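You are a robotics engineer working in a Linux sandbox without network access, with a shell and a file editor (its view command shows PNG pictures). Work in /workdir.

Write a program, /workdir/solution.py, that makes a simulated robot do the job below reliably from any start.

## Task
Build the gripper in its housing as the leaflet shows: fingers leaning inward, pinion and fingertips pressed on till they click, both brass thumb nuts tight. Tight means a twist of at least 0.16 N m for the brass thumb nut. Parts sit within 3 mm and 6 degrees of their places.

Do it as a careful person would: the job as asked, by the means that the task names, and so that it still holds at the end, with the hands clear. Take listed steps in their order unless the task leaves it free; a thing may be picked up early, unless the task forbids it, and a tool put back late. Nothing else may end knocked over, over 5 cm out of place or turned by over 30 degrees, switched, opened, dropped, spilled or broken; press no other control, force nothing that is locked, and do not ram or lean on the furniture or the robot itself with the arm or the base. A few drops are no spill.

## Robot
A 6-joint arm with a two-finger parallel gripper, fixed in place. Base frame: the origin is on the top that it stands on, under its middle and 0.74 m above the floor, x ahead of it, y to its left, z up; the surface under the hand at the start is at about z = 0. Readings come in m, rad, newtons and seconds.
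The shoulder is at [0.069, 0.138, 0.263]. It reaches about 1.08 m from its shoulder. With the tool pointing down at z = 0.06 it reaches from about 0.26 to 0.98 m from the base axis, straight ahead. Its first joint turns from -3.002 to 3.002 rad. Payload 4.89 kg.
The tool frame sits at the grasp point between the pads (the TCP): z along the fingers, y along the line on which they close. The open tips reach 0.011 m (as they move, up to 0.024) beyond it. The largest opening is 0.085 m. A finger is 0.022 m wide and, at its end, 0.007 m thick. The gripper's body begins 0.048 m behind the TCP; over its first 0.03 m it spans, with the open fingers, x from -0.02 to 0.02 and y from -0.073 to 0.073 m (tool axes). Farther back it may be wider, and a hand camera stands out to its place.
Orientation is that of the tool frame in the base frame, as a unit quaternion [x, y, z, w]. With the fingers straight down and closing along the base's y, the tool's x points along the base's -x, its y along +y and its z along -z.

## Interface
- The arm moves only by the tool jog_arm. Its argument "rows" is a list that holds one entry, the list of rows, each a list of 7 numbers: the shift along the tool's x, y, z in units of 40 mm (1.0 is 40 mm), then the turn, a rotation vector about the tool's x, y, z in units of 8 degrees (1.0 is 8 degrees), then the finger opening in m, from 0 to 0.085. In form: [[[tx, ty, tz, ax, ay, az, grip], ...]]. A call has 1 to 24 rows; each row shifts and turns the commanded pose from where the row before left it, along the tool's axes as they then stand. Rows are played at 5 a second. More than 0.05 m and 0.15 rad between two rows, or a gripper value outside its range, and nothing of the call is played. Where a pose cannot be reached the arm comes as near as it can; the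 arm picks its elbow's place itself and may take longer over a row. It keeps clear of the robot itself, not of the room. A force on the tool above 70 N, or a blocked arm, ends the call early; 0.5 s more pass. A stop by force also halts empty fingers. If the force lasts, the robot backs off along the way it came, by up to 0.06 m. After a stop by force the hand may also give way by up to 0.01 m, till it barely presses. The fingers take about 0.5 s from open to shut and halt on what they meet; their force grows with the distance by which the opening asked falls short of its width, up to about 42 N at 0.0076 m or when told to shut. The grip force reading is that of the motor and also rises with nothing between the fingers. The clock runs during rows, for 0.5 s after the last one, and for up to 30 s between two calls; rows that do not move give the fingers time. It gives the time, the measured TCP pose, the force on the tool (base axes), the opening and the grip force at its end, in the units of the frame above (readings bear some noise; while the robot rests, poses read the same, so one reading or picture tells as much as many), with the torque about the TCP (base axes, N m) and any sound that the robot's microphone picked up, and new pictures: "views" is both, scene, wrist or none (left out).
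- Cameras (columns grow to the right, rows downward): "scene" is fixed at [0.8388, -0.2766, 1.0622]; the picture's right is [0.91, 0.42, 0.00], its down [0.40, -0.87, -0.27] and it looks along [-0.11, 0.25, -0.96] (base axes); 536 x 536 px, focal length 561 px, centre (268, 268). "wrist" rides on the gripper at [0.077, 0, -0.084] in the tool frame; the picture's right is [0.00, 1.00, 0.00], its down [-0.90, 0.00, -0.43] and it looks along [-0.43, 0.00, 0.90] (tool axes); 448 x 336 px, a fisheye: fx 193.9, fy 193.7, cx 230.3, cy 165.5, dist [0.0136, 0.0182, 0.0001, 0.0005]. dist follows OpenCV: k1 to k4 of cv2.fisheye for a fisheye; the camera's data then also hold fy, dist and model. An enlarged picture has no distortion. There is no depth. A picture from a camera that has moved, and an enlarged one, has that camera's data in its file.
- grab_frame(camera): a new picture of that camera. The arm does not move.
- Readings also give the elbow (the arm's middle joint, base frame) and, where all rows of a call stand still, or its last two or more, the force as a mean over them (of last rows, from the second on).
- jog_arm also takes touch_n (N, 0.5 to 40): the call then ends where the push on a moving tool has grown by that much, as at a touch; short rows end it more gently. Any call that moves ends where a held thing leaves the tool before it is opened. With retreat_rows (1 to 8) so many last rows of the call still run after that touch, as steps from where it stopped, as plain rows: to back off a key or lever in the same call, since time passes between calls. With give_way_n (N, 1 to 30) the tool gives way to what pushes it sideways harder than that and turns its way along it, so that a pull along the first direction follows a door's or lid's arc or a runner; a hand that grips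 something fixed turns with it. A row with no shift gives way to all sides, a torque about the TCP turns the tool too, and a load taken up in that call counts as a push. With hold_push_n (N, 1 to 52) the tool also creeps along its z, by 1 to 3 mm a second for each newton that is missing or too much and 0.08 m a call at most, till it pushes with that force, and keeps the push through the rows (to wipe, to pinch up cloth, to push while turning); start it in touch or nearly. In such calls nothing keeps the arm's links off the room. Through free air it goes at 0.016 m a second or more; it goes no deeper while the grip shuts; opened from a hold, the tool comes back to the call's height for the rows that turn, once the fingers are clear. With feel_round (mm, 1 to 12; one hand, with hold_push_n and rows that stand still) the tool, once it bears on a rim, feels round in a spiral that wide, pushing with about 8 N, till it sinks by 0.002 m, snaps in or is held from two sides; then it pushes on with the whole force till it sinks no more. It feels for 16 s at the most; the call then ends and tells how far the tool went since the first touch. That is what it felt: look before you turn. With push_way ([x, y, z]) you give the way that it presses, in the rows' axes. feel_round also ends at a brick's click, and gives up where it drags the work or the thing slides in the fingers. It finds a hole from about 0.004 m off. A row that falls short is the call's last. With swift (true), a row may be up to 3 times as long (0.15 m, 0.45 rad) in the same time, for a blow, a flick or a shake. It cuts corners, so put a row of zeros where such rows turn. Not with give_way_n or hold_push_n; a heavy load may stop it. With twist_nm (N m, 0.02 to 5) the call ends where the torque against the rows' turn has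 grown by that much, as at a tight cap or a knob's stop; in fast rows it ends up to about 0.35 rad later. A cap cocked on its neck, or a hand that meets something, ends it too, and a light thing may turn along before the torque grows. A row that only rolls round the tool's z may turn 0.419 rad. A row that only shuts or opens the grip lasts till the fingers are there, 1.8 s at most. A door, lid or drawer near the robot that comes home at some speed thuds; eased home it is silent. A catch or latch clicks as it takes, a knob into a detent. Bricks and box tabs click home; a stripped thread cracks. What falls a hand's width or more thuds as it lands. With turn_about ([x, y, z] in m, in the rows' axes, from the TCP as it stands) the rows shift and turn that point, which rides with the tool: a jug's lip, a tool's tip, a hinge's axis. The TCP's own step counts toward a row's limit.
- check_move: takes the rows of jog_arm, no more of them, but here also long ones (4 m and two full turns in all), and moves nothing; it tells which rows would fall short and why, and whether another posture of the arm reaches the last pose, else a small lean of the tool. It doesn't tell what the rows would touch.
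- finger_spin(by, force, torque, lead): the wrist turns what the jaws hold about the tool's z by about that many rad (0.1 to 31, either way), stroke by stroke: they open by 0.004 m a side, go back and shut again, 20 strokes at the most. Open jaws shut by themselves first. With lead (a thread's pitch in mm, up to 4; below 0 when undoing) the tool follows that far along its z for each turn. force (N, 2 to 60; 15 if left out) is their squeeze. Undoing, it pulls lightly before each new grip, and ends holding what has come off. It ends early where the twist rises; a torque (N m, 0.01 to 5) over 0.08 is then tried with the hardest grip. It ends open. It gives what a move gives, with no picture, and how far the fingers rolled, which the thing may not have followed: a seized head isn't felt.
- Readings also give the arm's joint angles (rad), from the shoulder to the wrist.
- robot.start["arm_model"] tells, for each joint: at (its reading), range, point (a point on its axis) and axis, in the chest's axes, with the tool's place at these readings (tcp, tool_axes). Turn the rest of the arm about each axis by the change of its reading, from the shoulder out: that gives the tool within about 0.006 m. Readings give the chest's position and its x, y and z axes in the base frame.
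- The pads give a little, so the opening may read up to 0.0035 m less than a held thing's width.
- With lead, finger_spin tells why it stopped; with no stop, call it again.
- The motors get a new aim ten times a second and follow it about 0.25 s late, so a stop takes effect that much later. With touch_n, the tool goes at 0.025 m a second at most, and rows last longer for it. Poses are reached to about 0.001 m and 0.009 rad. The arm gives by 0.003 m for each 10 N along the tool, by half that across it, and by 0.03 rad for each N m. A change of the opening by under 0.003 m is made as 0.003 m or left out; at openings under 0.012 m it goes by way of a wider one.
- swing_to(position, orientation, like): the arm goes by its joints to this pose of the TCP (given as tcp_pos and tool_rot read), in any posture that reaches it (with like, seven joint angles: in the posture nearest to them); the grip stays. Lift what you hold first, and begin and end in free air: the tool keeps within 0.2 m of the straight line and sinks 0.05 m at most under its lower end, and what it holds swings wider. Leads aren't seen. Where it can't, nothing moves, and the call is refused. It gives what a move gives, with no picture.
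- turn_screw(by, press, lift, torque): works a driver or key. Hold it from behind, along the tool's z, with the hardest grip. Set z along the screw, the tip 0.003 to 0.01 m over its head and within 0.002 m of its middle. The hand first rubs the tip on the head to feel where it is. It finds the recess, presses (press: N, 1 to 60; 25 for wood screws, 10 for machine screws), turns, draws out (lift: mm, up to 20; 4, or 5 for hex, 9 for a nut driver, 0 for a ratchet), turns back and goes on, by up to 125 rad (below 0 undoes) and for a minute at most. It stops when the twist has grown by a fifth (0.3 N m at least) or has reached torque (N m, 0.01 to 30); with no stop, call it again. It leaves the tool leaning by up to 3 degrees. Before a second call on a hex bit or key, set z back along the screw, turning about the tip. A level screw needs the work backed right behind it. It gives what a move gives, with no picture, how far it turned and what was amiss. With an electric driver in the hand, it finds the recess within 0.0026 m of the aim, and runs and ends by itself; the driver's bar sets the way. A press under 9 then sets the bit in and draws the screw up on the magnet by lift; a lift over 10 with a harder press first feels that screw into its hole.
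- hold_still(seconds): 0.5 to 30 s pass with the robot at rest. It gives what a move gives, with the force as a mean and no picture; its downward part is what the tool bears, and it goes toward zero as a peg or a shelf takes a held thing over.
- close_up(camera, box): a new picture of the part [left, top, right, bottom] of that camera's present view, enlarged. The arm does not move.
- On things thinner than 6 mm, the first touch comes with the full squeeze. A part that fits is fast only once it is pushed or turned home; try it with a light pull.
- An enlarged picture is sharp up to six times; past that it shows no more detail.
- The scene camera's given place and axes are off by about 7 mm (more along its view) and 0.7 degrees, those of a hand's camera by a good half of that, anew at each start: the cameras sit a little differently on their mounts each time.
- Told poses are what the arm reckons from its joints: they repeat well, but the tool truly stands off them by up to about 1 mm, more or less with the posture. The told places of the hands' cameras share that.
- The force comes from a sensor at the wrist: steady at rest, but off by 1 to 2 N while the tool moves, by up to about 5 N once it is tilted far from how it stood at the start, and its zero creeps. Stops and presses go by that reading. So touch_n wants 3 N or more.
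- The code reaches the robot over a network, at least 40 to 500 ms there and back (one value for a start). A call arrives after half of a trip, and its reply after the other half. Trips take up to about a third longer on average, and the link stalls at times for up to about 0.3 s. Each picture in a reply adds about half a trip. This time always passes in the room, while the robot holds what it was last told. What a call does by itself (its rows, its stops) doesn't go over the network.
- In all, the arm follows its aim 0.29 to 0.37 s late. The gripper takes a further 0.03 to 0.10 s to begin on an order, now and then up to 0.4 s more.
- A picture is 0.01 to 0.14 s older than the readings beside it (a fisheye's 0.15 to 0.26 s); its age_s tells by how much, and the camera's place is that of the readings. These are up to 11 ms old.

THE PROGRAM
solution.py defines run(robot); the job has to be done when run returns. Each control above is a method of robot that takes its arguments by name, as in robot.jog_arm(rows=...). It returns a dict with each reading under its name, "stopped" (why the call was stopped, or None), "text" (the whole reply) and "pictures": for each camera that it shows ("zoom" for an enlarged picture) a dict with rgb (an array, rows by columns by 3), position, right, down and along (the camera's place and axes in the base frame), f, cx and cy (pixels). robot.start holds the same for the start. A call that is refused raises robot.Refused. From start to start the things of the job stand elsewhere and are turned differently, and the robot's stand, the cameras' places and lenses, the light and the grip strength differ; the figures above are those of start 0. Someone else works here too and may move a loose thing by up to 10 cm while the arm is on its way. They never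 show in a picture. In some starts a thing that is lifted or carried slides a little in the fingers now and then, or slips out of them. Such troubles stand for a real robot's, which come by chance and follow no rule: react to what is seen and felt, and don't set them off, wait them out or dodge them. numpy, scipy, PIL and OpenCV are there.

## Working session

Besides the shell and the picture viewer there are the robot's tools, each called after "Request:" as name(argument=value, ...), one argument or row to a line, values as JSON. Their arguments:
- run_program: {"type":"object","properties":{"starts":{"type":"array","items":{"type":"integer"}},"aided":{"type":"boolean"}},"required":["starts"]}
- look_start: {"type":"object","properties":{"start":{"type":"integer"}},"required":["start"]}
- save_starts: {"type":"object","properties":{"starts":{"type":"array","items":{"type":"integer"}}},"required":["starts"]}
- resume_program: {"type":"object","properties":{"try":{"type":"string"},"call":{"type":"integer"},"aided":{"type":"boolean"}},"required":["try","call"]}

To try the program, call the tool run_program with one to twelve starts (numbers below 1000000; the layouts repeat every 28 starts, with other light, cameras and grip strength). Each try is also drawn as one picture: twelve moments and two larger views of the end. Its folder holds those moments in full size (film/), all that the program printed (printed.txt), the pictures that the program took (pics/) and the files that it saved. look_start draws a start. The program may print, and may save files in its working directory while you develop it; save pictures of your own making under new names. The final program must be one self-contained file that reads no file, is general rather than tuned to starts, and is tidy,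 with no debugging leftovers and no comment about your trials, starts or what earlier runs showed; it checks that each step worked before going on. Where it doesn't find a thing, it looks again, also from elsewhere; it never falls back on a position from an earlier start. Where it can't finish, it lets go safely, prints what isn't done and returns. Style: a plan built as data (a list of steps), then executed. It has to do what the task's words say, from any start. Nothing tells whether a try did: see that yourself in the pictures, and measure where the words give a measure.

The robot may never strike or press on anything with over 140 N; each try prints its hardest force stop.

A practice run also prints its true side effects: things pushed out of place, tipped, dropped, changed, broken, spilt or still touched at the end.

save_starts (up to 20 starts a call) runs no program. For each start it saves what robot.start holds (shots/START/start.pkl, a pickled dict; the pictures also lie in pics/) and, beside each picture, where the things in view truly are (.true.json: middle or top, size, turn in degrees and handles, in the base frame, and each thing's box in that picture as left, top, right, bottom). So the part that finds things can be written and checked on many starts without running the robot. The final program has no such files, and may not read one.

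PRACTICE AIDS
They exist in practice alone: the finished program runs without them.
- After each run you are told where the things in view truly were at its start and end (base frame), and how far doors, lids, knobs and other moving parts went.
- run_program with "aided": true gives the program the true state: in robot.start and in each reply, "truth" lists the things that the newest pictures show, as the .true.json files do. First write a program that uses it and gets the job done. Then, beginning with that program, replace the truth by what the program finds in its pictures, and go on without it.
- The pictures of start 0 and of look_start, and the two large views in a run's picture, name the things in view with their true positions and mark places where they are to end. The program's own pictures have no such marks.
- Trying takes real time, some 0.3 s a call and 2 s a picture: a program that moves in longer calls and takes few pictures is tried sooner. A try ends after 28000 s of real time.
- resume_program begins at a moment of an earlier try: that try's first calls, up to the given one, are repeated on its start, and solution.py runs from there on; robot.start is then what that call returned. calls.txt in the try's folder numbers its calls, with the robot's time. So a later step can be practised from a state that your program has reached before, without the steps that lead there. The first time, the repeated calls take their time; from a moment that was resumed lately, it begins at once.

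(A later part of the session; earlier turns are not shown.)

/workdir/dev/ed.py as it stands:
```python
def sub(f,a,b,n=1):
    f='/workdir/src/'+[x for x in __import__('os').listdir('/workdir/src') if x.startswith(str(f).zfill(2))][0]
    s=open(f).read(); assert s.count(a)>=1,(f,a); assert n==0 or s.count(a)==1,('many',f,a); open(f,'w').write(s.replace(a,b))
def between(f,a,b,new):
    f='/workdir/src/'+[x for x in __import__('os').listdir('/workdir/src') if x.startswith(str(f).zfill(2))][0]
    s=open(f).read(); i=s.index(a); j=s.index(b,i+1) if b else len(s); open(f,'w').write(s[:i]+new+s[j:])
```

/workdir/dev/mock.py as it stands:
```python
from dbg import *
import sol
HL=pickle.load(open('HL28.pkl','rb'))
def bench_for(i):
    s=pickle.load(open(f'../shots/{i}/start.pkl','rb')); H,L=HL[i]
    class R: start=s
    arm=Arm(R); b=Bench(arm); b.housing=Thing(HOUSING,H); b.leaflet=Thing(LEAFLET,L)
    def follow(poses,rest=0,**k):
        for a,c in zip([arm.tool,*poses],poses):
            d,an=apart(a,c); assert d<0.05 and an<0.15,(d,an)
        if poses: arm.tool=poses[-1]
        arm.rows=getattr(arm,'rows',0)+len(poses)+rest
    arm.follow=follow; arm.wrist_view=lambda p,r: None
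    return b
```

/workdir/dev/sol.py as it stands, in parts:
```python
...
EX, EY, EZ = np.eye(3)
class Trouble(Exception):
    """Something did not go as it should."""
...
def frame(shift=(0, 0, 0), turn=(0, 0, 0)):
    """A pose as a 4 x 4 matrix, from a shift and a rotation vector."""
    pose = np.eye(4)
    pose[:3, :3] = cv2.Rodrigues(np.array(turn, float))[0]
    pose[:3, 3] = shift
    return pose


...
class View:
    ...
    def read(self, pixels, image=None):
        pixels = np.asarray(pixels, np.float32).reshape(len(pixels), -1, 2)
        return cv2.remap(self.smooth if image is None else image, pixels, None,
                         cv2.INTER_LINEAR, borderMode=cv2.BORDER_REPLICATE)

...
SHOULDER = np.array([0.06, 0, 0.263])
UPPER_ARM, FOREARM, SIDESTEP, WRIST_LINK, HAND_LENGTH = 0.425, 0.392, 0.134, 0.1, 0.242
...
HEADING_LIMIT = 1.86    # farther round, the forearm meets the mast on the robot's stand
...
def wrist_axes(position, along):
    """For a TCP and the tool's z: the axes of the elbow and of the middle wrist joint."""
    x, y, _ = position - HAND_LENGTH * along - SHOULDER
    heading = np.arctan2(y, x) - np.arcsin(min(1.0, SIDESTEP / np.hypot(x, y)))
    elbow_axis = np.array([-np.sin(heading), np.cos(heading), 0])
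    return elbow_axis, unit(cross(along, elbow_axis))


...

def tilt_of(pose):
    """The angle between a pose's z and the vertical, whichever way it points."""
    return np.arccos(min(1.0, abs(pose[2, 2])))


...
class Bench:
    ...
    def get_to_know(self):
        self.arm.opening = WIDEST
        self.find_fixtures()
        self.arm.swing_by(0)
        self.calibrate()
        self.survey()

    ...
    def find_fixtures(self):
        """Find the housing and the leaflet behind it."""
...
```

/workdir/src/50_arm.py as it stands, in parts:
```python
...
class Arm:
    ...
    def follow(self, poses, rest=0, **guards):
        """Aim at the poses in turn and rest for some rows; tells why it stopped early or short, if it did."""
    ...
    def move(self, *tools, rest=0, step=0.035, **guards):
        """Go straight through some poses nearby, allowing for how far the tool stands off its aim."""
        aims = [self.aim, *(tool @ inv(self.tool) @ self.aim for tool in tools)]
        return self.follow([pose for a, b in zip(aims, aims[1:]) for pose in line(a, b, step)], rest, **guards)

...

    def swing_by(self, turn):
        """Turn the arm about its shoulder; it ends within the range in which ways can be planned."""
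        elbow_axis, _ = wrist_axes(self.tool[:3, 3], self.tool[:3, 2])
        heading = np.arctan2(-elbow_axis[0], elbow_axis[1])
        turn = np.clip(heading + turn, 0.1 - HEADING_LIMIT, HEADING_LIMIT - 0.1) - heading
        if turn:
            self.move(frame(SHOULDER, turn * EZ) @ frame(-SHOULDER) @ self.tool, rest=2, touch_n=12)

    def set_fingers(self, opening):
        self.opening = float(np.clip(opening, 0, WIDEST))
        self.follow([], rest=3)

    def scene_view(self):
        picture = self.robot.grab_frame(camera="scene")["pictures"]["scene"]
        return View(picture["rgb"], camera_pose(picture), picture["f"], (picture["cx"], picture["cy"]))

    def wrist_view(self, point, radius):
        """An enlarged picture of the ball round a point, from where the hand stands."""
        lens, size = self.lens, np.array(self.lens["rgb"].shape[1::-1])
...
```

```bash
cd /workdir/dev && cat > /tmp/e1.py <<'EOF'
from ed import *
sub(40,'''def tilt_of(pose):''','''def heading_of(tool):
    """The first joint's angle, in the arm's usual posture."""
    elbow_axis, _ = wrist_axes(tool[:3, 3], tool[:3, 2])
    return np.arctan2(-elbow_axis[0], elbow_axis[1])


def swung(tool, turn):
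    """The tool's pose after a turn of the first joint."""
    return frame(SHOULDER, turn * EZ) @ frame(-SHOULDER) @ tool


def tilt_of(pose):''')
between(50,'    def swing_by(self, turn):','    def set_fingers','''    def swing_by(self, turn):
        """Turn the arm about its shoulder; it ends within the range in which ways can be planned."""
        heading = heading_of(self.tool)
        turn = np.clip(heading + turn, 0.1 - HEADING_LIMIT, HEADING_LIMIT - 0.1) - heading
        if turn:
            self.move(swung(self.tool, turn), rest=2, touch_n=12)

    def unfold(self):
        """An arm that starts by reaching back past its shoulder is turned from the mast and brought over the top."""
        first_joint = self.robot.start["joint angles"][0]
        if abs(heading_of(self.tool) - first_joint) > 1:
            poses = [swung(self.aim, turn) for turn in np.linspace(0, -first_joint, 40)]
            for x, z in ((-0.2, 0.6), (0.15, 0.65), (0.32, 0.52)):
                poses += [frame(shift) @ poses[-1] for shift in np.linspace(0, (x, SIDESTEP, z) - poses[-1][:3, 3], 16)]
            if stopped := self.follow(poses, rest=2, touch_n=12):
                raise Trouble(f"the arm could not unfold: {stopped}")

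''')
sub(70,'''        self.find_fixtures()
        self.arm.swing_by(0)''','''        self.arm.unfold()
        self.find_fixtures()
        self.arm.swing_by(0)''')
EOF
python -c "exec(open('/tmp/e1.py').read())" && cd .. && ./build.sh dev/log.py && sed -n 58,84p src/50_arm.py && python dev/lint.py; cd dev; (timeout 400 python t58.py 0 200 > /tmp/a.txt & timeout 400 python t8.py 0 > /tmp/b.txt; wait); cat /tmp/a.txt /tmp/b.txt
```

```text
    def rise(self, height, **options):
        return self.move(raised(self.tool, height), **options)

    def swing_by(self, turn):
        """Turn the arm about its shoulder; it ends within the range in which ways can be planned."""
        heading = heading_of(self.tool)
        turn = np.clip(heading + turn, 0.1 - HEADING_LIMIT, HEADING_LIMIT - 0.1) - heading
        if turn:
            self.move(swung(self.tool, turn), rest=2, touch_n=12)

    def unfold(self):
        """An arm that starts by reaching back past its shoulder is turned from the mast and brought over the top."""
        first_joint = self.robot.start["joint angles"][0]
        if abs(heading_of(self.tool) - first_joint) > 1:
            poses = [swung(self.aim, turn) for turn in np.linspace(0, -first_joint, 40)]
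            for x, z in ((-0.2, 0.6), (0.15, 0.65), (0.32, 0.52)):
                poses += [frame(shift) @ poses[-1] for shift in np.linspace(0, (x, SIDESTEP, z) - poses[-1][:3, 3], 16)]
            if stopped := self.follow(poses, rest=2, touch_n=12):
                raise Trouble(f"the arm could not unfold: {stopped}")

    def set_fingers(self, opening):
        self.opening = float(np.clip(opening, 0, WIDEST))
        self.follow([], rest=3)

    def scene_view(self):
        picture = self.robot.grab_frame(camera="scene")["pictures"]["scene"]
        return View(picture["rgb"], camera_pose(picture), picture["f"], (picture["cx"], picture["cy"]))
stored only set()
unknown attr set()
long [] lines 2301
16 any (array([-0.23, -0.19,  0.16]), 'r0.87', 'tilt 40 wall 464') (array([ 0.39, -0.25,  0.26]), 'r0.25', 'tilt 23 wall 487')
5 to (array([-0.58,  0.21,  0.22]), 'r0.35', 'tilt 40 wall 75') (array([ 0.02, -0.  ,  0.25]), 'r0.69', 'tilt 0 wall 285')
5 any (array([-0.58,  0.21,  0.22]), 'r0.35', 'tilt 40 wall 75') (array([-0.13, -0.12,  0.14]), 'r0.52', 'tilt 40 wall 294')
routes 3564 failed 3 slowest 147.8
0 rvo(40) ion(39) ack>15/15(12) ack(12) ate>25/25(15) nut(21) nut>25/25(21) ger(19) ger(19) tip>45/45(19) tip[3.6]>0/0>35/55(19) 34s
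1 rvo(40) ion(39) ack(12) ack(12) ate(15) nut(21) nut>15/15(21) ger(19) ger(19) tip>45/45(19) tip>0/0>45/45(19) 25s
2 rvo>0/0(40) ion(39) ack(12) ack(12) ate(15) nut(21) nut(21) ger>15/15(19) ger(19) tip>15/50(19) tip[4.7]>15/15>35/55(19) 31s
3 rvo>15/15(40) ion(39) ack>25/25(12) ack>25/25(12) ate(15) nut(21) nut(21) ger(19) ger(19) tip>45/45(19) tip>45/45(19) 20s
4 rvo(40) ion(39) ack(12) ack(12) ate(15) nut(21) nut>15/15(21) ger(19) ger(19) tip[4.2]>25/50(19) tip>45/45(19) 19s
5 rvo>0/0(40) ion(39) ack(12) ack(12) ate(15) nut>15/15(21) nut>35/35(21) ger(19) ger(19) tip[4.1]>0/0>45/45(19) tip>45/45(19) 32s
6 rvo(40) ion(39) ack(12) ack(12) ate(15) nut>15/15(21) nut(21) ger(19) ger>0/0(19) tip>45/45(19) tip>35/55(19) 20s
7 rvo>0/0(40) ion(39) ack(12) ack>25/25(12) ate>15/15(15) nut(21) nut>15/15(21) ger[3.7]>0/0(19) ger(19) tip>45/45(19) tip>45/45(19) 22s
8 rvo(40) ion(39) ack(12) ack(12) ate(15) nut(21) nut(21) ger(19) ger>0/0(19) tip>35/55(19) tip>45/45(19) 11s
9 rvo(40) ion(39) ack(12) ack>0/0(12) ate(15) nut(21) nut>25/25(21) ger(19) ger>0/0(19) tip>45/45(19) tip>25/65(19) 17s
10 rvo(40) ion(39) ack(12) ack>15/15(12) ate(15) nut(21) nut>15/15(21) ger(19) ger(19) tip>25/50(19) tip>45/45(19) 12s
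11 rvo[3.7](40) ion(39) ack(12) ack>35/35(12) ate(15) nut(21) nut(21) ger(19) ger(19) tip[3.1]>0/0>35/55(19) tip>45/45(19) 21s
12 rvo>15/15(40) ion(39) ack[4.4](12) ack(12) ate(15) nut>15/15(21) nut(21) ger(19) ger(19) tip>15/65(19) tip>45/45(19) 15s
13 rvo(40) ion(39) ack[3.5](12) ack>15/15(12) ate>15/15(15) nut>15/15(21) nut(21) ger(19) ger(19) tip[4.5]>0/0>45/45(19) tip>15/50(19) 30s
14 rvo(40) ion(39) ack(12) ack(12) ate(15) nut>15/15(21) nut(21) ger>0/0(19) ger>0/0(19) tip>45/45(19) tip>45/45(19) 27s
15 rvo(40) ion(39) ack(12) ack[3.9](12) ate>25/25(15) nut(21) nut>15/15(21) ger(19) ger(19) tip>35/55(19) tip>35/45(19) 9s
16 rvo(40) ion(39) ack(12) ack(12) ate(15) nut(21) nut(21) ger(19) ger>0/0(19) tip>35/55(19) tip>25/65(19) 7s
17 rvo(40) ion(39) ack(12) ack(12) ate(15) nut(21) nut(21) ger(19) ger>0/0(19) tip>15/15>35/55(19) tip>25/50(19) 14s
18 rvo>15/15(40) ion(39) ack(12) ack(12) ate>35/35(15) nut>35/35(21) nut(21) ger(19) ger(19) tip>0/0>45/45(19) tip>45/45(19) 11s
19 rvo(40) ion(39) ack(12) ack(12) ate(15) nut>15/15(21) nut>35/35(21) ger(19) ger(19) tip>0/0>45/45(19) tip>0/0>45/45(19) 16s
```

```bash
cd /workdir; cd dev; timeout 300 python t8.py 0 20 21 22 23 24 25 26 27
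```

```text
20 rvo(40) ion(39) ack(12) ack(12) ate>35/35(15) nut>15/15(21) nut>15/15(21) ger(19) ger(19) tip>25/65(19) tip>45/45(19) 16s
21 rvo(40) ion(39) ack(12) ack(12) ate(15) nut(21) nut>15/15(21) ger(19) ger(19) tip>15/15>45/45(19) tip>0/0>45/45(19) 18s
22 rvo(40) ion(39) ack>15/15(12) ack(12) ate(15) nut(21) nut>25/25(21) ger(19) ger[4.8](19) tip>25/45(19) tip>45/45(19) 15s
23 rvo(40) ion(39) ack(12) ack>45/45(12) ate(15) nut(21) nut(21) ger(19) ger>15/15(19) tip>45/45(19) tip>45/45(19) 12s
24 rvo>0/0(40) ion(39) ack(12) ack(12) ate(15) nut>25/25(21) nut(21) ger(19) ger(19) tip[4.8]>25/25>45/45(19) tip>0/0>45/45(19) 16s
25 rvo(40) ion(39) ack(12) ack(12) ate>25/25(15) nut>15/15(21) nut(21) ger[3.6](19) ger(19) tip>15/50(19) tip>45/45(19) 8s
26 rvo[4.4]>0/0(40) ion(39) ack(10) ack(12) ate(15) nut(21) nut(21) ger(19) ger>0/0(19) tip>15/15>45/45(19) tip>25/50(19) 20s
27 rvo(40) ion(39) ack(12) ack(12) ate>35/35(15) nut(21) nut(21) ger(19) ger(19) tip>45/45(19) tip>0/0>45/45(19) 10s
```

Request:
run_program(
  starts=[146,2078,163,138],
)

```text
start 146: the program ran to its end; ended at 1179 s after 459 calls; force stops 0; side effects: none; picture: runs/071_start146/film.png
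truly, at the start (base frame, m): servo middle [0.092, -0.712, 0.022], turned 158.0 degrees; toothed rack middle [0.152, -0.843, 0.016], turned 160.0 degrees; gripper finger middle [0.307, -0.553, 0.032], turned -179.0 degrees; toothed rack middle [0.287, -0.872, 0.016], turned -30.0 degrees; gripper finger middle [0.146, -0.776, 0.032], turned 76.0 degrees; cover plate middle [0.082, -0.598, 0.009], turned -29.0 degrees; pinion middle [0.328, -0.422, 0.005], turned -13.0 degrees; fingertip middle [0.296, -0.49, 0.008], turned 91.0 degrees; fingertip middle [0.194, -0.597, 0.008], turned -16.0 degrees; brass thumb nut middle [0.171, -0.97, 0.007], turned 34.0 degrees; brass thumb nut middle [0.35, -0.803, 0.007], turned -123.0 degrees
truly, at the end (base frame, m): servo middle [0.23, -0.72, 0.054], turned -90.0 degrees; toothed rack middle [0.22, -0.69, 0.086], turned -90.0 degrees; gripper finger middle [0.23, -0.66, 0.11], turned -90.0 degrees; toothed rack middle [0.241, -0.73, 0.086], turned 91.0 degrees; gripper finger middle [0.231, -0.76, 0.11], turned 90.0 degrees; cover plate middle [0.23, -0.71, 0.088], turned -90.0 degrees; fingertip middle [0.23, -0.667, 0.146], turned -90.0 degrees; fingertip middle [0.231, -0.753, 0.145], turned 90.0 degrees; brass thumb nut middle [0.184, -0.71, 0.091], turned 10.0 degrees; brass thumb nut middle [0.276, -0.71, 0.091], turned -173.0 degrees; leaflet middle [0.496, -0.778, 0.133], turned -94.0 degrees
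 done 11

start 2078: the program ran to its end; ended at 1354 s after 530 calls; force stops 0; side effects: none; picture: runs/071_start2078/film.png
truly, at the start (base frame, m): servo middle [0.092, -0.712, 0.022], turned 158.0 degrees; toothed rack middle [0.152, -0.843, 0.016], turned 160.0 degrees; gripper finger middle [0.307, -0.553, 0.032], turned -179.0 degrees; toothed rack middle [0.287, -0.872, 0.016], turned -30.0 degrees; gripper finger middle [0.146, -0.776, 0.032], turned 76.0 degrees; cover plate middle [0.082, -0.598, 0.009], turned -29.0 degrees; pinion middle [0.328, -0.422, 0.005], turned -13.0 degrees; fingertip middle [0.296, -0.49, 0.008], turned 91.0 degrees; fingertip middle [0.194, -0.597, 0.008], turned -16.0 degrees; brass thumb nut middle [0.171, -0.97, 0.007], turned 34.0 degrees; brass thumb nut middle [0.35, -0.803, 0.007], turned -123.0 degrees
truly, at the end (base frame, m): servo middle [0.23, -0.72, 0.054], turned -90.0 degrees; toothed rack middle [0.22, -0.691, 0.086], turned -90.0 degrees; gripper finger middle [0.23, -0.76, 0.11], turned 90.0 degrees; toothed rack middle [0.241, -0.73, 0.086], turned 90.0 degrees; gripper finger middle [0.231, -0.661, 0.11], turned -90.0 degrees; cover plate middle [0.23, -0.71, 0.089], turned -90.0 degrees; fingertip middle [0.231, -0.667, 0.146], turned -90.0 degrees; fingertip middle [0.23, -0.754, 0.146], turned 90.0 degrees; brass thumb nut middle [0.184, -0.71, 0.091], turned 2.0 degrees; brass thumb nut middle [0.276, -0.71, 0.091], turned -149.0 degrees; leaflet middle [0.496, -0.778, 0.133], turned -94.0 degrees; roller middle [0.14, -1.07, 0.008], turned -90.0 degrees; roller middle [0.185, -1.093, 0.008], turned -90.0 degrees; roller middle [0.14, -1.115, 0.008], turned -90.0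 degrees
Trouble: the fingers did not close on the cover plate as they should.
   SLID [-2.67 -0.04  2.58  0.    1.55 -0.  ] q 0.94 gap 18.0 pic 169
Trouble: the first fingertip does not sit right.
Trouble: the fingertip is not where it was.
 done 11
BUG NoneType: None

start 163: the program ran to its end; ended at 1551 s after 525 calls; force stops 0; side effects: none; picture: runs/071_start163/film.png
truly, at the start (base frame, m): servo middle [0.58, -0.267, 0.022], turned 171.0 degrees; toothed rack middle [0.894, -0.258, 0.016], turned 148.0 degrees; gripper finger middle [0.52, -0.213, 0.032], turned -58.0 degrees; toothed rack middle [1.008, -0.419, 0.016], turned -128.0 degrees; gripper finger middle [0.672, -0.252, 0.032], turned 14.0 degrees; cover plate middle [0.86, -0.123, 0.009], turned 159.0 degrees; pinion middle [0.715, -0.049, 0.005], turned -155.0 degrees; fingertip middle [0.606, -0.133, 0.008], turned 13.0 degrees; fingertip middle [0.45, -0.142, 0.008], turned -68.0 degrees; brass thumb nut middle [0.665, -0.307, 0.007], turned -75.0 degrees; brass thumb nut middle [0.959, 0.007, 0.007], turned -47.0 degrees
truly, at the end (base frame, m): servo middle [0.72, -0.17, 0.054], turned 1.0 degrees; toothed rack middle [0.69, -0.18, 0.086], turned 0.0 degrees; gripper finger middle [0.759, -0.171, 0.11], turned -180.0 degrees; toothed rack middle [0.729, -0.16, 0.086], turned 180.0 degrees; gripper finger middle [0.66, -0.17, 0.11], turned 0.0 degrees; cover plate middle [0.709, -0.17, 0.089], turned 0.0 degrees; fingertip middle [0.666, -0.17, 0.146], turned -180.0 degrees; fingertip middle [0.753, -0.171, 0.146], turned 180.0 degrees; brass thumb nut middle [0.71, -0.216, 0.091], turned -72.0 degrees; brass thumb nut middle [0.71, -0.124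, 0.091], turned -108.0 degrees; leaflet middle [0.627, 0.096, 0.133], turned 0.0 degrees; roller middle [1.07, -0.26, 0.008], turned 0.0 degrees; roller middle [1.093, -0.215, 0.008], turned 0.0 degrees; roller middle [1.115, -0.26, 0.008], turned 0.0 degrees
   SLID [ 0.39  0.03 -0.46 -0.   -2.42  0.07] q 0.72 gap 39.9 pic 28
   SLID [ 0.67  0.02  0.49  0.   -0.    0.04] q 0.85 gap 39.2 pic 40
   SLID [ 0.79  0.29  0.08 -0.   -0.   -0.02] q 0.75 gap 11.9 pic 53
   SLID [-0.54  0.06 -0.71 -0.   -0.    0.04] q 0.68 gap 15.7 pic 67
Trouble: the cover plate did not come up.
Trouble: the thumb nut is not where it was.
Trouble: the arm stopped on its way: stopped in row 6: the held thing left the tool; the commanded pose is now the measured one.
   SLID [-1.79  0.22  3.61 -0.01  4.67  0.07] q 0.78 gap 18.5 pic 179
 done 11

start 138: the program ran to its end; ended at 1433 s after 483 calls; force stops 0; side effects: none; picture: runs/071_start138/film.png
truly, at the start (base frame, m): servo middle [0.147, 0.639, 0.022], turned -52.0 degrees; toothed rack middle [0.378, 0.399, 0.016], turned -122.0 degrees; gripper finger middle [0.108, 0.845, 0.032], turned 48.0 degrees; toothed rack middle [0.127, 0.5, 0.016], turned 165.0 degrees; gripper finger middle [0.315, 0.747, 0.032], turned -52.0 degrees; cover plate middle [0.305, 0.524, 0.009], turned -2.0 degrees; pinion middle [0.094, 0.903, 0.005], turned 26.0 degrees; fingertip middle [0.246, 0.803, 0.008], turned 5.0 degrees; fingertip middle [0.07, 0.648, 0.008], turned -113.0 degrees; brass thumb nut middle [0.12, 0.57, 0.007], turned -84.0 degrees; brass thumb nut middle [0.214, 0.427, 0.007], turned -176.0 degrees; roller middle [0.185, 0.307, 0.008], turned -90.0 degrees; roller middle [0.14, 0.33, 0.008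], turned -90.0 degrees; lobed disc middle [0.28, 0.25, 0.01], turned -78.0 degrees; roller middle [0.185, 0.262, 0.008], turned -90.0 degrees; roller middle [0.14, 0.285, 0.008], turned -90.0 degrees
truly, at the end (base frame, m): servo middle [0.23, 0.681, 0.054], turned -90.0 degrees; toothed rack middle [0.22, 0.711, 0.086], turned -89.0 degrees; gripper finger middle [0.23, 0.741, 0.11], turned -90.0 degrees; toothed rack middle [0.24, 0.671, 0.086], turned 90.0 degrees; gripper finger middle [0.23, 0.64, 0.11], turned 90.0 degrees; cover plate middle [0.23, 0.69, 0.089], turned 90.0 degrees; fingertip middle [0.23, 0.647, 0.146], turned -90.0 degrees; fingertip middle [0.23, 0.734, 0.146], turned -90.0 degrees; brass thumb nut middle [0.184, 0.69, 0.091], turned -118.0 degrees; brass thumb nut middle [0.276, 0.69, 0.091], turned 155.0 degrees; leaflet middle [0.486, 0.691, 0.133], turned -97.0 degrees
   SLID [ 0.49 -0.12  2.3  -0.    2.85  0.  ] q 0.78 gap 40.0 pic 31
   SLID [ 0.51 -0.08  0.64  0.    0.   -0.01] q 0.74 gap 12.1 pic 67
Trouble: the arm stopped on its way: stopped in row 7: the held thing left the tool; the commanded pose is now the measured one.
Trouble: the arm stopped on its way: stopped in row 9: the held thing left the tool; the commanded pose is now the measured one.
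   SLID [-2.49 -0.   10.67  0.   10.8  -0.01] q 0.92 gap 18.3 pic 170
   SLID [ 0.9   0.01  0.66 -0.    0.    0.03] q 0.81 gap 18.0 pic 194
 done 11
```

```bash
cd /workdir && grep -c "" runs/071_*/full.txt; grep -n -i "leant\|blocked\|OFF\|fell short" runs/071_*/full.txt | head; grep -h "Trouble" runs/071_start2078/full.txt; cat src/80_work.py
```

```text
runs/071_start138/full.txt:153
runs/071_start146/full.txt:145
runs/071_start163/full.txt:168
runs/071_start2078/full.txt:174
runs/071_start2078/full.txt:1:   OFF None 3.1 mm 0.3 deg 41 2 {} at [ 0.23 -0.7   0.22] call 7
runs/071_start2078/full.txt:13:   OFF None 3.3 mm 0.7 deg 12 2 {} at [ 0.33 -0.38  0.12] call 80
runs/071_start2078/full.txt:135:   OFF None 3.1 mm 0.3 deg 5 2 {} at [ 0.23 -0.71  0.23] call 409
Trouble: the fingers did not close on the cover plate as they should.
Trouble: the first fingertip does not sit right.
Trouble: the fingertip is not where it was.
# ---------------------------------------------------------------- handling the parts

SQUEEZE = 8 * MM    # the opening asked falls short of the width by this much
PITCH = 1 * MM      # of the studs' thread
TIGHT = 0.25        # N m, well over the least that counts as tight

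# How far a pose may be off in a fit: three shifts and three turns.
NEARLY_KNOWN = (MM, MM, MM, 0.1 * DEG, 0.1 * DEG, 0.3 * DEG)
ABOUT_TO_TAKE = (3 * MM, 3 * MM, 0.5 * MM, 1e-5, 1e-5, 5 * DEG)
HELD = (0.5 * MM, 0.2 * MM, 0.5 * MM, 0.03 * DEG, 0.05 * DEG, 0.2 * DEG)
SLID = (0.5 * MM, 0.2 * MM, 3 * MM, 0.03 * DEG, 3 * DEG, 0.2 * DEG)
TURNED = (3 * MM, 0.2 * MM, 3 * MM, 0.03 * DEG, 5 * DEG, 0.2 * DEG)
PUT_IN = (2 * MM, 2 * MM, 2 * MM, 0.1 * DEG, 0.1 * DEG, 2 * DEG)
ASKEW = (4 * MM, 4 * MM, 4 * MM, 5 * DEG, 5 * DEG, 5 * DEG)

# The parts that can still move once they are in: a step of that motion, and how far their pose may be off.
PLAY = {PINION: (spin(6.7 * DEG), (0.5 * MM, 0.5 * MM, 0.1 * MM, 1e-5, 1e-5, 5 * DEG)),
        RACK: (frame(1.5 * MM * EX), (2 * MM, 0.7 * MM, 0.1 * MM, 1e-5, 1e-5, DEG))}


def pose_in_hand(view, shape, known, tool):
    """The pose of a held part: the known one, unless the picture speaks clearly for a slide or a turn."""
    options = [(1, known), (1, fit_pose(shape, [view], known, HELD, MM, tool, MM))]
    downward = tool @ frame(turn=np.arctan2(-tool[2, 0], -tool[2, 2]) * EY)
    for x, z in product((0, -2.5 * MM, 2.5 * MM), np.arange(-2.5, 11, 2.5) * MM):
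        pose = fit_pose(shape, [view], frame(downward[:3, :3] @ (x, 0, z)) @ known, SLID, 1.5 * MM, downward, MM)
        options.append(((0.55 if x else 0.65) - 6 * apart(pose, known)[0], pose))
    if support(view, shape, options[1][1]) < 0.6:
        for x, z, turn in product(*[np.arange(-8, 9, 4) * MM] * 2, (-9 * DEG, 0, 9 * DEG)):
            turned = tool @ frame((x, 0, z), turn * EY) @ inv(tool) @ known
            options.append((0.62, fit_pose(shape, [view], turned, TURNED, 2.5 * MM, tool)))
    return max(options, key=lambda option: option[0] * support(view, shape, option[1]))[1]


class Hand:
    """Takes parts, carries them and sets them down."""

    def __init__(self, bench):
        self.bench, self.arm = bench, bench.arm
        self.grip = None

    @property
    def carried(self):
        """The held part, with its pose in the base frame."""
        return Thing(self.bench.held.kind, self.arm.tool @ self.bench.held.pose)

    @property
    def present_grip(self):
        """The grip after any slide. One up between the fingers is left out: they then touch the table first."""
        hold = self.bench.held.pose.copy()
        hold[2, 3] = max(hold[2, 3], self.grip.hold[2, 3])
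        return replace(self.grip, hold=hold)

    def tool_for(self, pose):
        return pose @ inv(self.bench.held.pose)

    def is_holding(self):
        return -4 * MM < self.arm.gap - self.grip.width < 2.5 * MM

    def fetch(self, thing, view, seat):
        """Take a part so that it can go on its seat, first moving it to a better place if need be."""
        bench, kind = self.bench, thing.kind
        for _ in range(7):
            grip, way = next_move(thing, seat, bench.room(but=thing))
            if grip is None:
                self.drag(thing)
            else:
                with bench.attempting(grip.tool_for(thing.pose)):
                    self.take(thing, grip, view)
                if way is None:
                    return
                with bench.attempting(self.tool_for(way.pose)):
                    thing = self.set_down(way)
            thing, view = bench.find(kind, thing)
        raise Trouble(f"the {kind.name} does not come to lie handy")

    def drag(self, thing):
        """Draw a part into the open, with the shut fingers pressed lightly on top of it."""
        bench, arm = self.bench, self.arm
        touch, shift = way_to_drag(thing, bench.room(but=thing))
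        arm.opening, over = 0, raised(touch, SKIM)
        with bench.attempting(touch):
            bench.travel(raised(shift @ touch, HOVER))
            if not arm.move(shift @ over, over, rest=2, touch_n=8):
                arm.move(raised(touch, -3 * MM), step=MM, touch_n=3)
                pressed = raised(arm.tool, -1.5 * MM)
                arm.move(pressed, pressed, shift @ pressed, step=3 * MM, touch_n=15)
                thing.pose = frame((arm.tool - pressed)[:3, 3] * (1, 1, 0)) @ thing.pose
            if arm.move(raised(arm.tool, SKIM), shift @ over, raised(shift @ touch, HOVER), touch_n=12):
                raise Trouble(f"the hand met something as it left the {thing.kind.name}")

    def take(self, thing, grip, top_view):
        bench, arm, kind = self.bench, self.arm, thing.kind
        arm.opening, self.grip = grip.wide, grip
        bench.travel(raised(grip.tool_for(thing.pose), HOVER))
        view = arm.wrist_view(thing.middle, kind.shape.radius + 0.012).among(bench.bodies(but=thing))
        poses = [fit_pose(kind.shape, views, thing.pose, ABOUT_TO_TAKE, reach * MM)
                 for views, reach in (([top_view, view], 1.5), ([view], 1.5), ([view], 3))]
        pose = max(poses, key=lambda pose: support(view, kind.shape, pose) + 0.15 * (pose is poses[0]))
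        if support(view, kind.shape, pose) < 0.35:
            raise Trouble(f"the {kind.name} is not where it was")
        if arm.move(grip.tool_for(pose), rest=1, touch_n=8):
            raise Trouble(f"the hand met something on its way to the {kind.name}")
        arm.set_fingers(max(0, grip.width - SQUEEZE))
        if not -2 * MM < arm.gap - grip.width < 1.5 * MM:
            raise Trouble(f"the fingers did not close on the {kind.name} as they should")
        bench.loose.remove(thing)
        bench.barred.clear()
        hold = grip.hold.copy()
        hold[[0, 2], 3] = (inv(arm.tool) @ pose)[[0, 2], 3]
        bench.held = Thing(kind, hold)
        if arm.move(*bench.room().way_up(arm.tool, arm.gap, bench.held), rest=1):
            raise Trouble(f"the {kind.name} did not come up")
        self.see_held()

    def see_held(self):
        """Learn from a picture how the part lies in the fingers, also if it has slid."""
        arm, held, shape = self.arm, self.bench.held, self.bench.held.kind.shape
        if not self.is_holding():
            raise Trouble(f"the {held.kind.name} has left the fingers")
        view = arm.wrist_view(self.carried.middle, shape.radius + 0.01).among(self.bench.fixed_bodies())
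        pose = pose_in_hand(view, shape, self.carried.pose, arm.tool)
        held.pose, held.support = inv(arm.tool) @ pose, support(view, shape, pose)

    def let_go(self, opening):
        """Open the fingers; gives the part as it was left."""
        thing = self.carried
        self.arm.set_fingers(opening)
        self.bench.held = None
        return thing

    def set_down(self, way):
        """Set the held part on the table; gives it as a loose part."""
        bench, arm, kind = self.bench, self.arm, self.bench.held.kind
        pose, thing, wide = way.pose, way.outcome(kind), hand_solid(round(self.grip.wide / MM))
        bench.travel(self.tool_for(raised(pose, CRUISE)))
        bench.notice(arm.wrist_view(thing.middle, 0.08).among([self.carried.body]), LIKELY)
        bench.travel(self.tool_for(raised(pose, 0.025)))
        self.see_held()
        room, tool = bench.room(), self.present_grip.tool_for(pose)
        if (min(room.gap_to(*thing.body), room.gap_to(wide, tool)) < 0
                or room.clearance(tool, self.grip.wide, strained=True) < -4 * MM):
            raise Trouble(f"there is no room at the spot for the {kind.name}")
        arm.move(self.tool_for(raised(pose, 8 * MM)), touch_n=5)
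        arm.move(self.tool_for(raised(pose, -4 * MM)), step=2 * MM, touch_n=3)
        if min(room.height_of(*self.carried.body), room.height_of(wide, arm.tool)) > 4 * MM + kind.shape.radius / 5:
            raise Trouble(f"something is in the way of the {kind.name}")
        self.let_go(self.grip.wide)
        bench.loose.append(thing)
        arm.rise(HOVER)
        return thing

    def put_aside(self):
        """Set the held part down on a free spot."""
        bench, kind, room, grip = self.bench, self.bench.held.kind, self.bench.room(), self.present_grip
        spots = free_spots(room, self.carried.middle * (1, 1, 0), kind.shape.radius)
        way = best_way_down(kind, grip)
        way = way and next(places_for(way, grip, spots, room), None)
        if way is None:
            raise Trouble(f"there is no place to set the {kind.name} down")
        with bench.attempting(self.tool_for(way.pose)):
            self.set_down(way)

    def back_off(self):
        """Lift the hand a little, if it is down among the things."""
        bench, arm = self.bench, self.arm
        lifted = bench.room().over(arm.tool, arm.tool[2, 3] + HOVER)
        if arm.tool[2, 3] < bench.table + 0.2 and apart(lifted, arm.tool)[0] < 1.2 * HOVER:
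            arm.move(lifted, touch_n=15)

    def recover(self):
        """After a mishap: get clear, and be rid of what is held, or look where it may have fallen."""
        bench, arm = self.bench, self.arm
        arm.follow([], rest=2)
        lost = bench.held and not self.is_holding() and self.carried
        if lost:
            bench.fallen.add(lost.kind)
            bench.held = None
        if not bench.held and self.grip:
            arm.set_fingers(max(arm.opening, self.grip.loose))
        self.back_off()
        if lost:
            bench.look_over(np.r_[lost.middle[:2], bench.table])
        elif bench.held:
            self.put_aside()

    def withdraw(self):
        """End with empty fingers, high over the work; what is still held is first lowered till it bears."""
        bench, arm = self.bench, self.arm
        if bench.held:
            arm.rise(bench.table - arm.tool[2, 3], touch_n=4)
            self.let_go(self.grip.wide)
        self.back_off()
        bench.travel(bench.room().over(arm.tool, max(arm.tool[2, 3], 0.3)))


class Builder:
    """Carries out the steps of the plan."""

    def __init__(self, bench):
        self.bench, self.arm, self.hand = bench, bench.arm, Hand(bench)
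        self.done = {}          # for each step: where its part was meant to go, and the part
        self.misplaced = None   # a part that lies wrongly in the housing, and a picture of it

    def carry_out(self, step):
        bench, hand = self.bench, self.hand
        place = bench.housing.pose @ frame(np.multiply(step.at, MM), step.yaw * DEG * EZ)
        found, self.misplaced = self.misplaced or bench.find(step.kind), None
        hand.fetch(*found, place)
        _, twin = best_seat(step.kind, hand.grip, place, bench.room()) or (0, None)
        if twin is None:
            raise Trouble(f"the hand has no room to put the {step.name} in")
        self.arm.clicked = False
        seen = self.mesh(step, twin) if step.fixing == "mesh" else self.enter(step, twin)
        if not hand.is_holding():
            raise Trouble(f"the {step.name} has left the fingers")
        if step.fixing == "screw":
            fixed = self.screw(self.height_over(seen))
        else:
            fixed = step.fixing != "click" or self.press(seen)
        thing, seat = hand.let_go(max(self.arm.gap, hand.grip.loose)), self.seat_for(step, twin)
        thing.pose = seat if step.fixing == "screw" else seat @ inv(seen) @ thing.pose
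        self.confirm(step, thing, twin, fixed)

    def seat_for(self, step, place):
        """The place, shifted with the part that this one has to meet; a rack also has to clear the wall behind it."""
        if not step.meets:
            return place
        meant, other = self.done[step.meets]
        point = np.multiply(step.meets_at, MM)
        shift = apply(inv(place) @ other.pose @ inv(meant) @ place, point) - point
        return place @ frame(shift * (1, 0.3 if step.fixing == "mesh" else 1, 0))

    def keep_track_of(self, name, view):
        """Bring the pose of an earlier step's part up to date with a picture, if it can have moved."""
        meant, thing = self.done[name]
        if thing.kind not in PLAY:
            return
        shape, (motion, spread) = thing.kind.shape, PLAY[thing.kind]
        view = view.among([self.bench.housing.body, *(other.body for other in self.bench.fitted if other is not thing)])
        poses = [fit_pose(shape, [view], thing.pose @ moved, spread, 2 * MM, meant)
                 for moved in (np.eye(4), motion, inv(motion))]
        pose = max([thing.pose, *poses], key=partial(support, view, shape))
        if support(view, shape, pose) > 0.45:
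            thing.pose = min(pose @ thing.kind.twins, key=lambda twin: apart(twin, meant)[1])

    def housing_shift(self, view, thing):
        """How far the housing seems to be off its known pose in a picture that also shows this part."""
        housing = self.bench.housing.pose
        view = view.among([other.body for other in (*self.bench.fitted, thing)])
        return fit_pose(HOUSING.shape, [view], housing, NEARLY_KNOWN, 1.5 * MM) @ inv(housing)

    def housing_view(self):
        return self.arm.wrist_view(apply(self.bench.housing.pose, (0, 0, 0.07)), 0.085)

    def height_over(self, seat):
        return self.hand.carried.pose[2, 3] - seat[2, 3]

    def is_held_well(self, step, place):
        """Whether the part lies so that the hand has room at its place, can push it and, if a nut, can turn it."""
        tool = self.hand.tool_for(place)
        free = self.bench.room().clearance(tool, self.hand.grip.loose, least_wall_gap=-0.01, strained=True)
        if step.fixing == "screw" and (free < 1.5 * MM or norm((tool - place)[:2, 3]) > 2 * MM):
            return False
        return self.bench.held.support > 0.3 and free > -0.5 * MM and tilt_of(tool) < 7 * DEG

    def sight_seat(self, step, place):
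        """The held part's seat as the camera sees it from here."""
        view, carried = self.housing_view(), self.hand.carried
        shift = self.housing_shift(view, carried)
        if step.meets:
            self.keep_track_of(step.meets, view.among([carried.body]).moved(inv(shift)))
        return shift @ self.seat_for(step, place)

    def line_up(self, step, place):
        """Bring the held part to just over its seat; gives the seat as the camera sees it from there."""
        bench, arm, hand, corners = self.bench, self.arm, self.hand, step.kind.shape.corners
        height = max(step.depth * MM, bench.table + RIM - place[2, 3]) + 0.018
        bench.travel(hand.tool_for(raised(self.seat_for(step, place), height)))
        for tries in range(5):
            hand.see_held()
            if not self.is_held_well(step, place):
                raise Trouble(f"the {step.name} does not lie well in the fingers")
            if tries < 2:
                seen = self.sight_seat(step, place)
            goal = raised(seen, (step.depth + 3) * MM)
            off = apply(hand.carried.pose, corners) - apply(goal, corners)
            if tries and norm(off[:, :2], axis=1).max() < (0.35 + 0.1 * tries) * MM:
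                break
            tool = part_way(arm.tool, hand.tool_for(goal), 0.7 if tries and abs(off).max() < 1.5 * MM else 1)
            above = raised(tool, max(4 * MM, off[:, 2].mean()))
            if arm.move(above, above, tool, rest=2, touch_n=5):
                raise Trouble(f"the {step.name} met something over its place")
        return seen

    def enter(self, step, place):
        """Lower the held part till it rests in its place; push a tight fit on, and feel round on a rim."""
        arm = self.arm
        caught = (step.rests + min(2.5, (step.depth - step.rests) / 2)) * MM
        for width in (2, 3.5):
            seen = self.line_up(step, place)
            self.lower_to(seen)
            pushes = [{}] * (step.fixing == "click") + [{"feel_round": width}]
            for push in pushes:
                if self.height_over(seen) > caught and not arm.clicked:
                    self.push(12, **push)
            if self.height_over(seen) < caught + 0.8 * MM or arm.clicked:
                return seen
            arm.rise(0.012)
        raise Trouble(f"the {step.name} does not go in")

    def mesh(self, step, place):
        """Lower a rack into the pinion's teeth. Sliding on them would only turn the pinion, so lift and aim anew."""
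        arm, clear = self.arm, (step.depth + 2) * MM
        for across in (0.25, 0.7, -0.2, 1.1):
            seen = self.line_up(step, place)
            for along in (0, 0, 0.6, -0.6):
                aim = seen @ frame((along * MM, across * MM, 0))
                arm.move(self.hand.tool_for(raised(aim, clear)), rest=1, touch_n=5)
                self.lower_to(aim, MM)
                if 2.5 * MM < self.height_over(seen) < 7 * MM:
                    self.push(8)
                if self.height_over(seen) < 3 * MM:
                    return seen
                arm.rise(clear - self.height_over(seen), rest=1)
        raise Trouble(f"the {step.name} does not go in")

    def lower_to(self, seat, pace=2 * MM):
        self.arm.move(self.hand.tool_for(raised(seat, -4 * MM)), step=pace, touch_n=4)

    def push(self, *forces, **feeling):
        """Push along the tool with these forces in turn, till something clicks; then ease off."""
        arm = self.arm
        for force in forces:
            if not arm.clicked:
                arm.follow([], rest=3, hold_push_n=force, **feeling)
        arm.follow([], rest=3, hold_push_n=2)

    def press(self, seat):
        """Push the held part till it clicks, and take back what the push has shifted it sideways."""
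        arm = self.arm
        if not arm.clicked:
            self.push(10, 14, 18, 22, 25)
        off = (self.hand.carried.pose - seat)[:3, 3] * (1, 1, 0)
        if arm.clicked and norm(off) > 0.8 * MM:
            arm.move(frame(-off) @ arm.tool, rest=2, touch_n=8)
        return arm.clicked

    def press_from_above(self, thing):
        """Push on top of a part with shut fingers till it clicks."""
        arm, shape = self.arm, thing.kind.shape
        top = apply(thing.pose, shape.corners[:, 2].max() * EZ)
        tool = rolled(top + finger_reach(0) * EZ, -EZ, roll_of(arm.tool))
        arm.opening = 0
        self.bench.travel(raised(tool, 0.02))
        arm.move(raised(tool, -4 * MM), step=3 * MM, touch_n=4)
        self.push(15, 25, 35)
        return arm.clicked

    def screw(self, height):
        """Turn the nut between the fingers down its stud, by about this height; tells whether it came tight."""
        arm = self.arm
        level = arm.tool[2, 3]
        lowest = level - max(height, 0) - 1.5 * MM
        while level > lowest + 0.1 * MM:
            by = min(31, 2 * np.pi * (level - lowest) / PITCH)
            reply = arm.call("finger_spin", by=by, force=20, torque=TIGHT, lead=PITCH / MM)
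            arm.aim, arm.opening = arm.tool, arm.gap
            if reply["stopped"]:
                return "twist" in reply["stopped"]
            level -= max(reply["fingers rolled"], 1) / (2 * np.pi) * PITCH
            if abs(level - arm.tool[2, 3]) > 0.7 * MM:
                arm.rise(level - arm.tool[2, 3], rest=1)
        return False

    def regrip(self, thing):
        """Bring the open fingers round a part in the housing again, as they held it before."""
        bench, arm, grip = self.bench, self.arm, self.hand.grip
        arm.opening = grip.loose
        bench.travel(raised(grip.tool_for(thing.pose), 0.025))
        if arm.move(grip.tool_for(thing.pose), rest=1, touch_n=8):
            raise Trouble(f"the hand met something on its way back to the {thing.kind.name}")

    def screw_on(self, thing, place):
        """Go back to a nut that is on its stud, and turn it further."""
        self.regrip(thing)
        return self.screw(thing.pose[2, 3] - place[2, 3])

    def shift(self, thing, place):
        """Go back to a part that is in but off to one side, and slide it to its place."""
        arm, grip = self.arm, self.hand.grip
        self.regrip(thing)
        arm.set_fingers(grip.width - SQUEEZE)
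        arm.move(grip.tool_for(raised(place, (thing.pose - place)[2, 3])), rest=2, touch_n=10)
        arm.set_fingers(grip.loose)
        thing.pose = arm.tool @ grip.hold

    def measure(self, thing):
        """Draw back from a part in the housing and look at it from two sides; gives the picture from above."""
        bench, arm, shape = self.bench, self.arm, thing.kind.shape
        arm.rise(0.03, rest=2)
        bench.loose.append(thing)
        views = []
        for from_above in (False, True):
            if from_above:
                bench.face(apply(thing.pose, shape.skin[::8]), 0.17, but=thing)
            shift = self.housing_shift(self.housing_view(), thing)
            view = arm.wrist_view(thing.middle, shape.radius + 0.01)
            views.append(view.moved(inv(shift)).among(bench.fixed_bodies()))
        bench.loose.remove(thing)

        def borne_out(pose):
            return np.mean([support(view, shape, pose) for view in views])

        poses = [fit_pose(shape, views, raised(thing.pose, up * MM), PUT_IN, 1.5 * MM) for up in (0, 3)]
        pose = max(poses, key=borne_out)
        if borne_out(pose) < 0.62:
            poses = [fit_pose(shape, views, raised(thing.pose, up * MM), ASKEW, 5 * MM) for up in (0, 5, 10)]
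            pose = max([pose, *poses], key=lambda other: borne_out(other) * (1 if other is pose else 0.85))
        thing.pose = pose
        thing.support = borne_out(thing.pose)
        return views[-1]

    def confirm(self, step, thing, place, fixed):
        """Check that the part sits in its place and is fixed, and see to what lacks; else have it taken out."""
        bench, pressed = self.bench, False
        for remedies_left in (3, 2, 1, 0):
            view = self.measure(thing)
            if thing.support < 0.3 and not self.arm.clicked:
                bench.fallen.add(step.kind)
                raise Trouble(f"the {step.name} is not to be seen in the housing")
            off = inv(place) @ thing.pose
            aside, turned = norm(off[:2, 3]), tilt_of(off) if step.kind.fold > 2 else norm(turn_of(off))
            in_line = aside < (1.8 if remedies_left > 1 else 2.7) * MM and turned < 4 * DEG
            if fixed and (in_line and off[2, 3] < 2 * MM or self.arm.clicked and not remedies_left):
                bench.fitted.append(thing)
                self.done[step.name] = place, thing
                return
            bench.loose.append(thing)
            astray = aside > 5 * MM or turned > 8 * DEG or off[2, 3] > (step.rests + 2) * MM
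            if not remedies_left or astray and not self.arm.clicked or pressed:
                break
            with suppress(Trouble):
                if not in_line:
                    self.shift(thing, place)
                elif step.fixing == "screw":
                    fixed = self.screw_on(thing, place)
                elif step.fixing == "click":
                    fixed = self.press_from_above(thing)
                    pressed = not fixed and off[2, 3] < 0.7 * step.rests * MM
            bench.loose.remove(thing)
        if not astray:
            thing.suppose_facing(-EZ)
        self.misplaced = thing, view
        raise Trouble(f"the {step.name} does not sit right")
```

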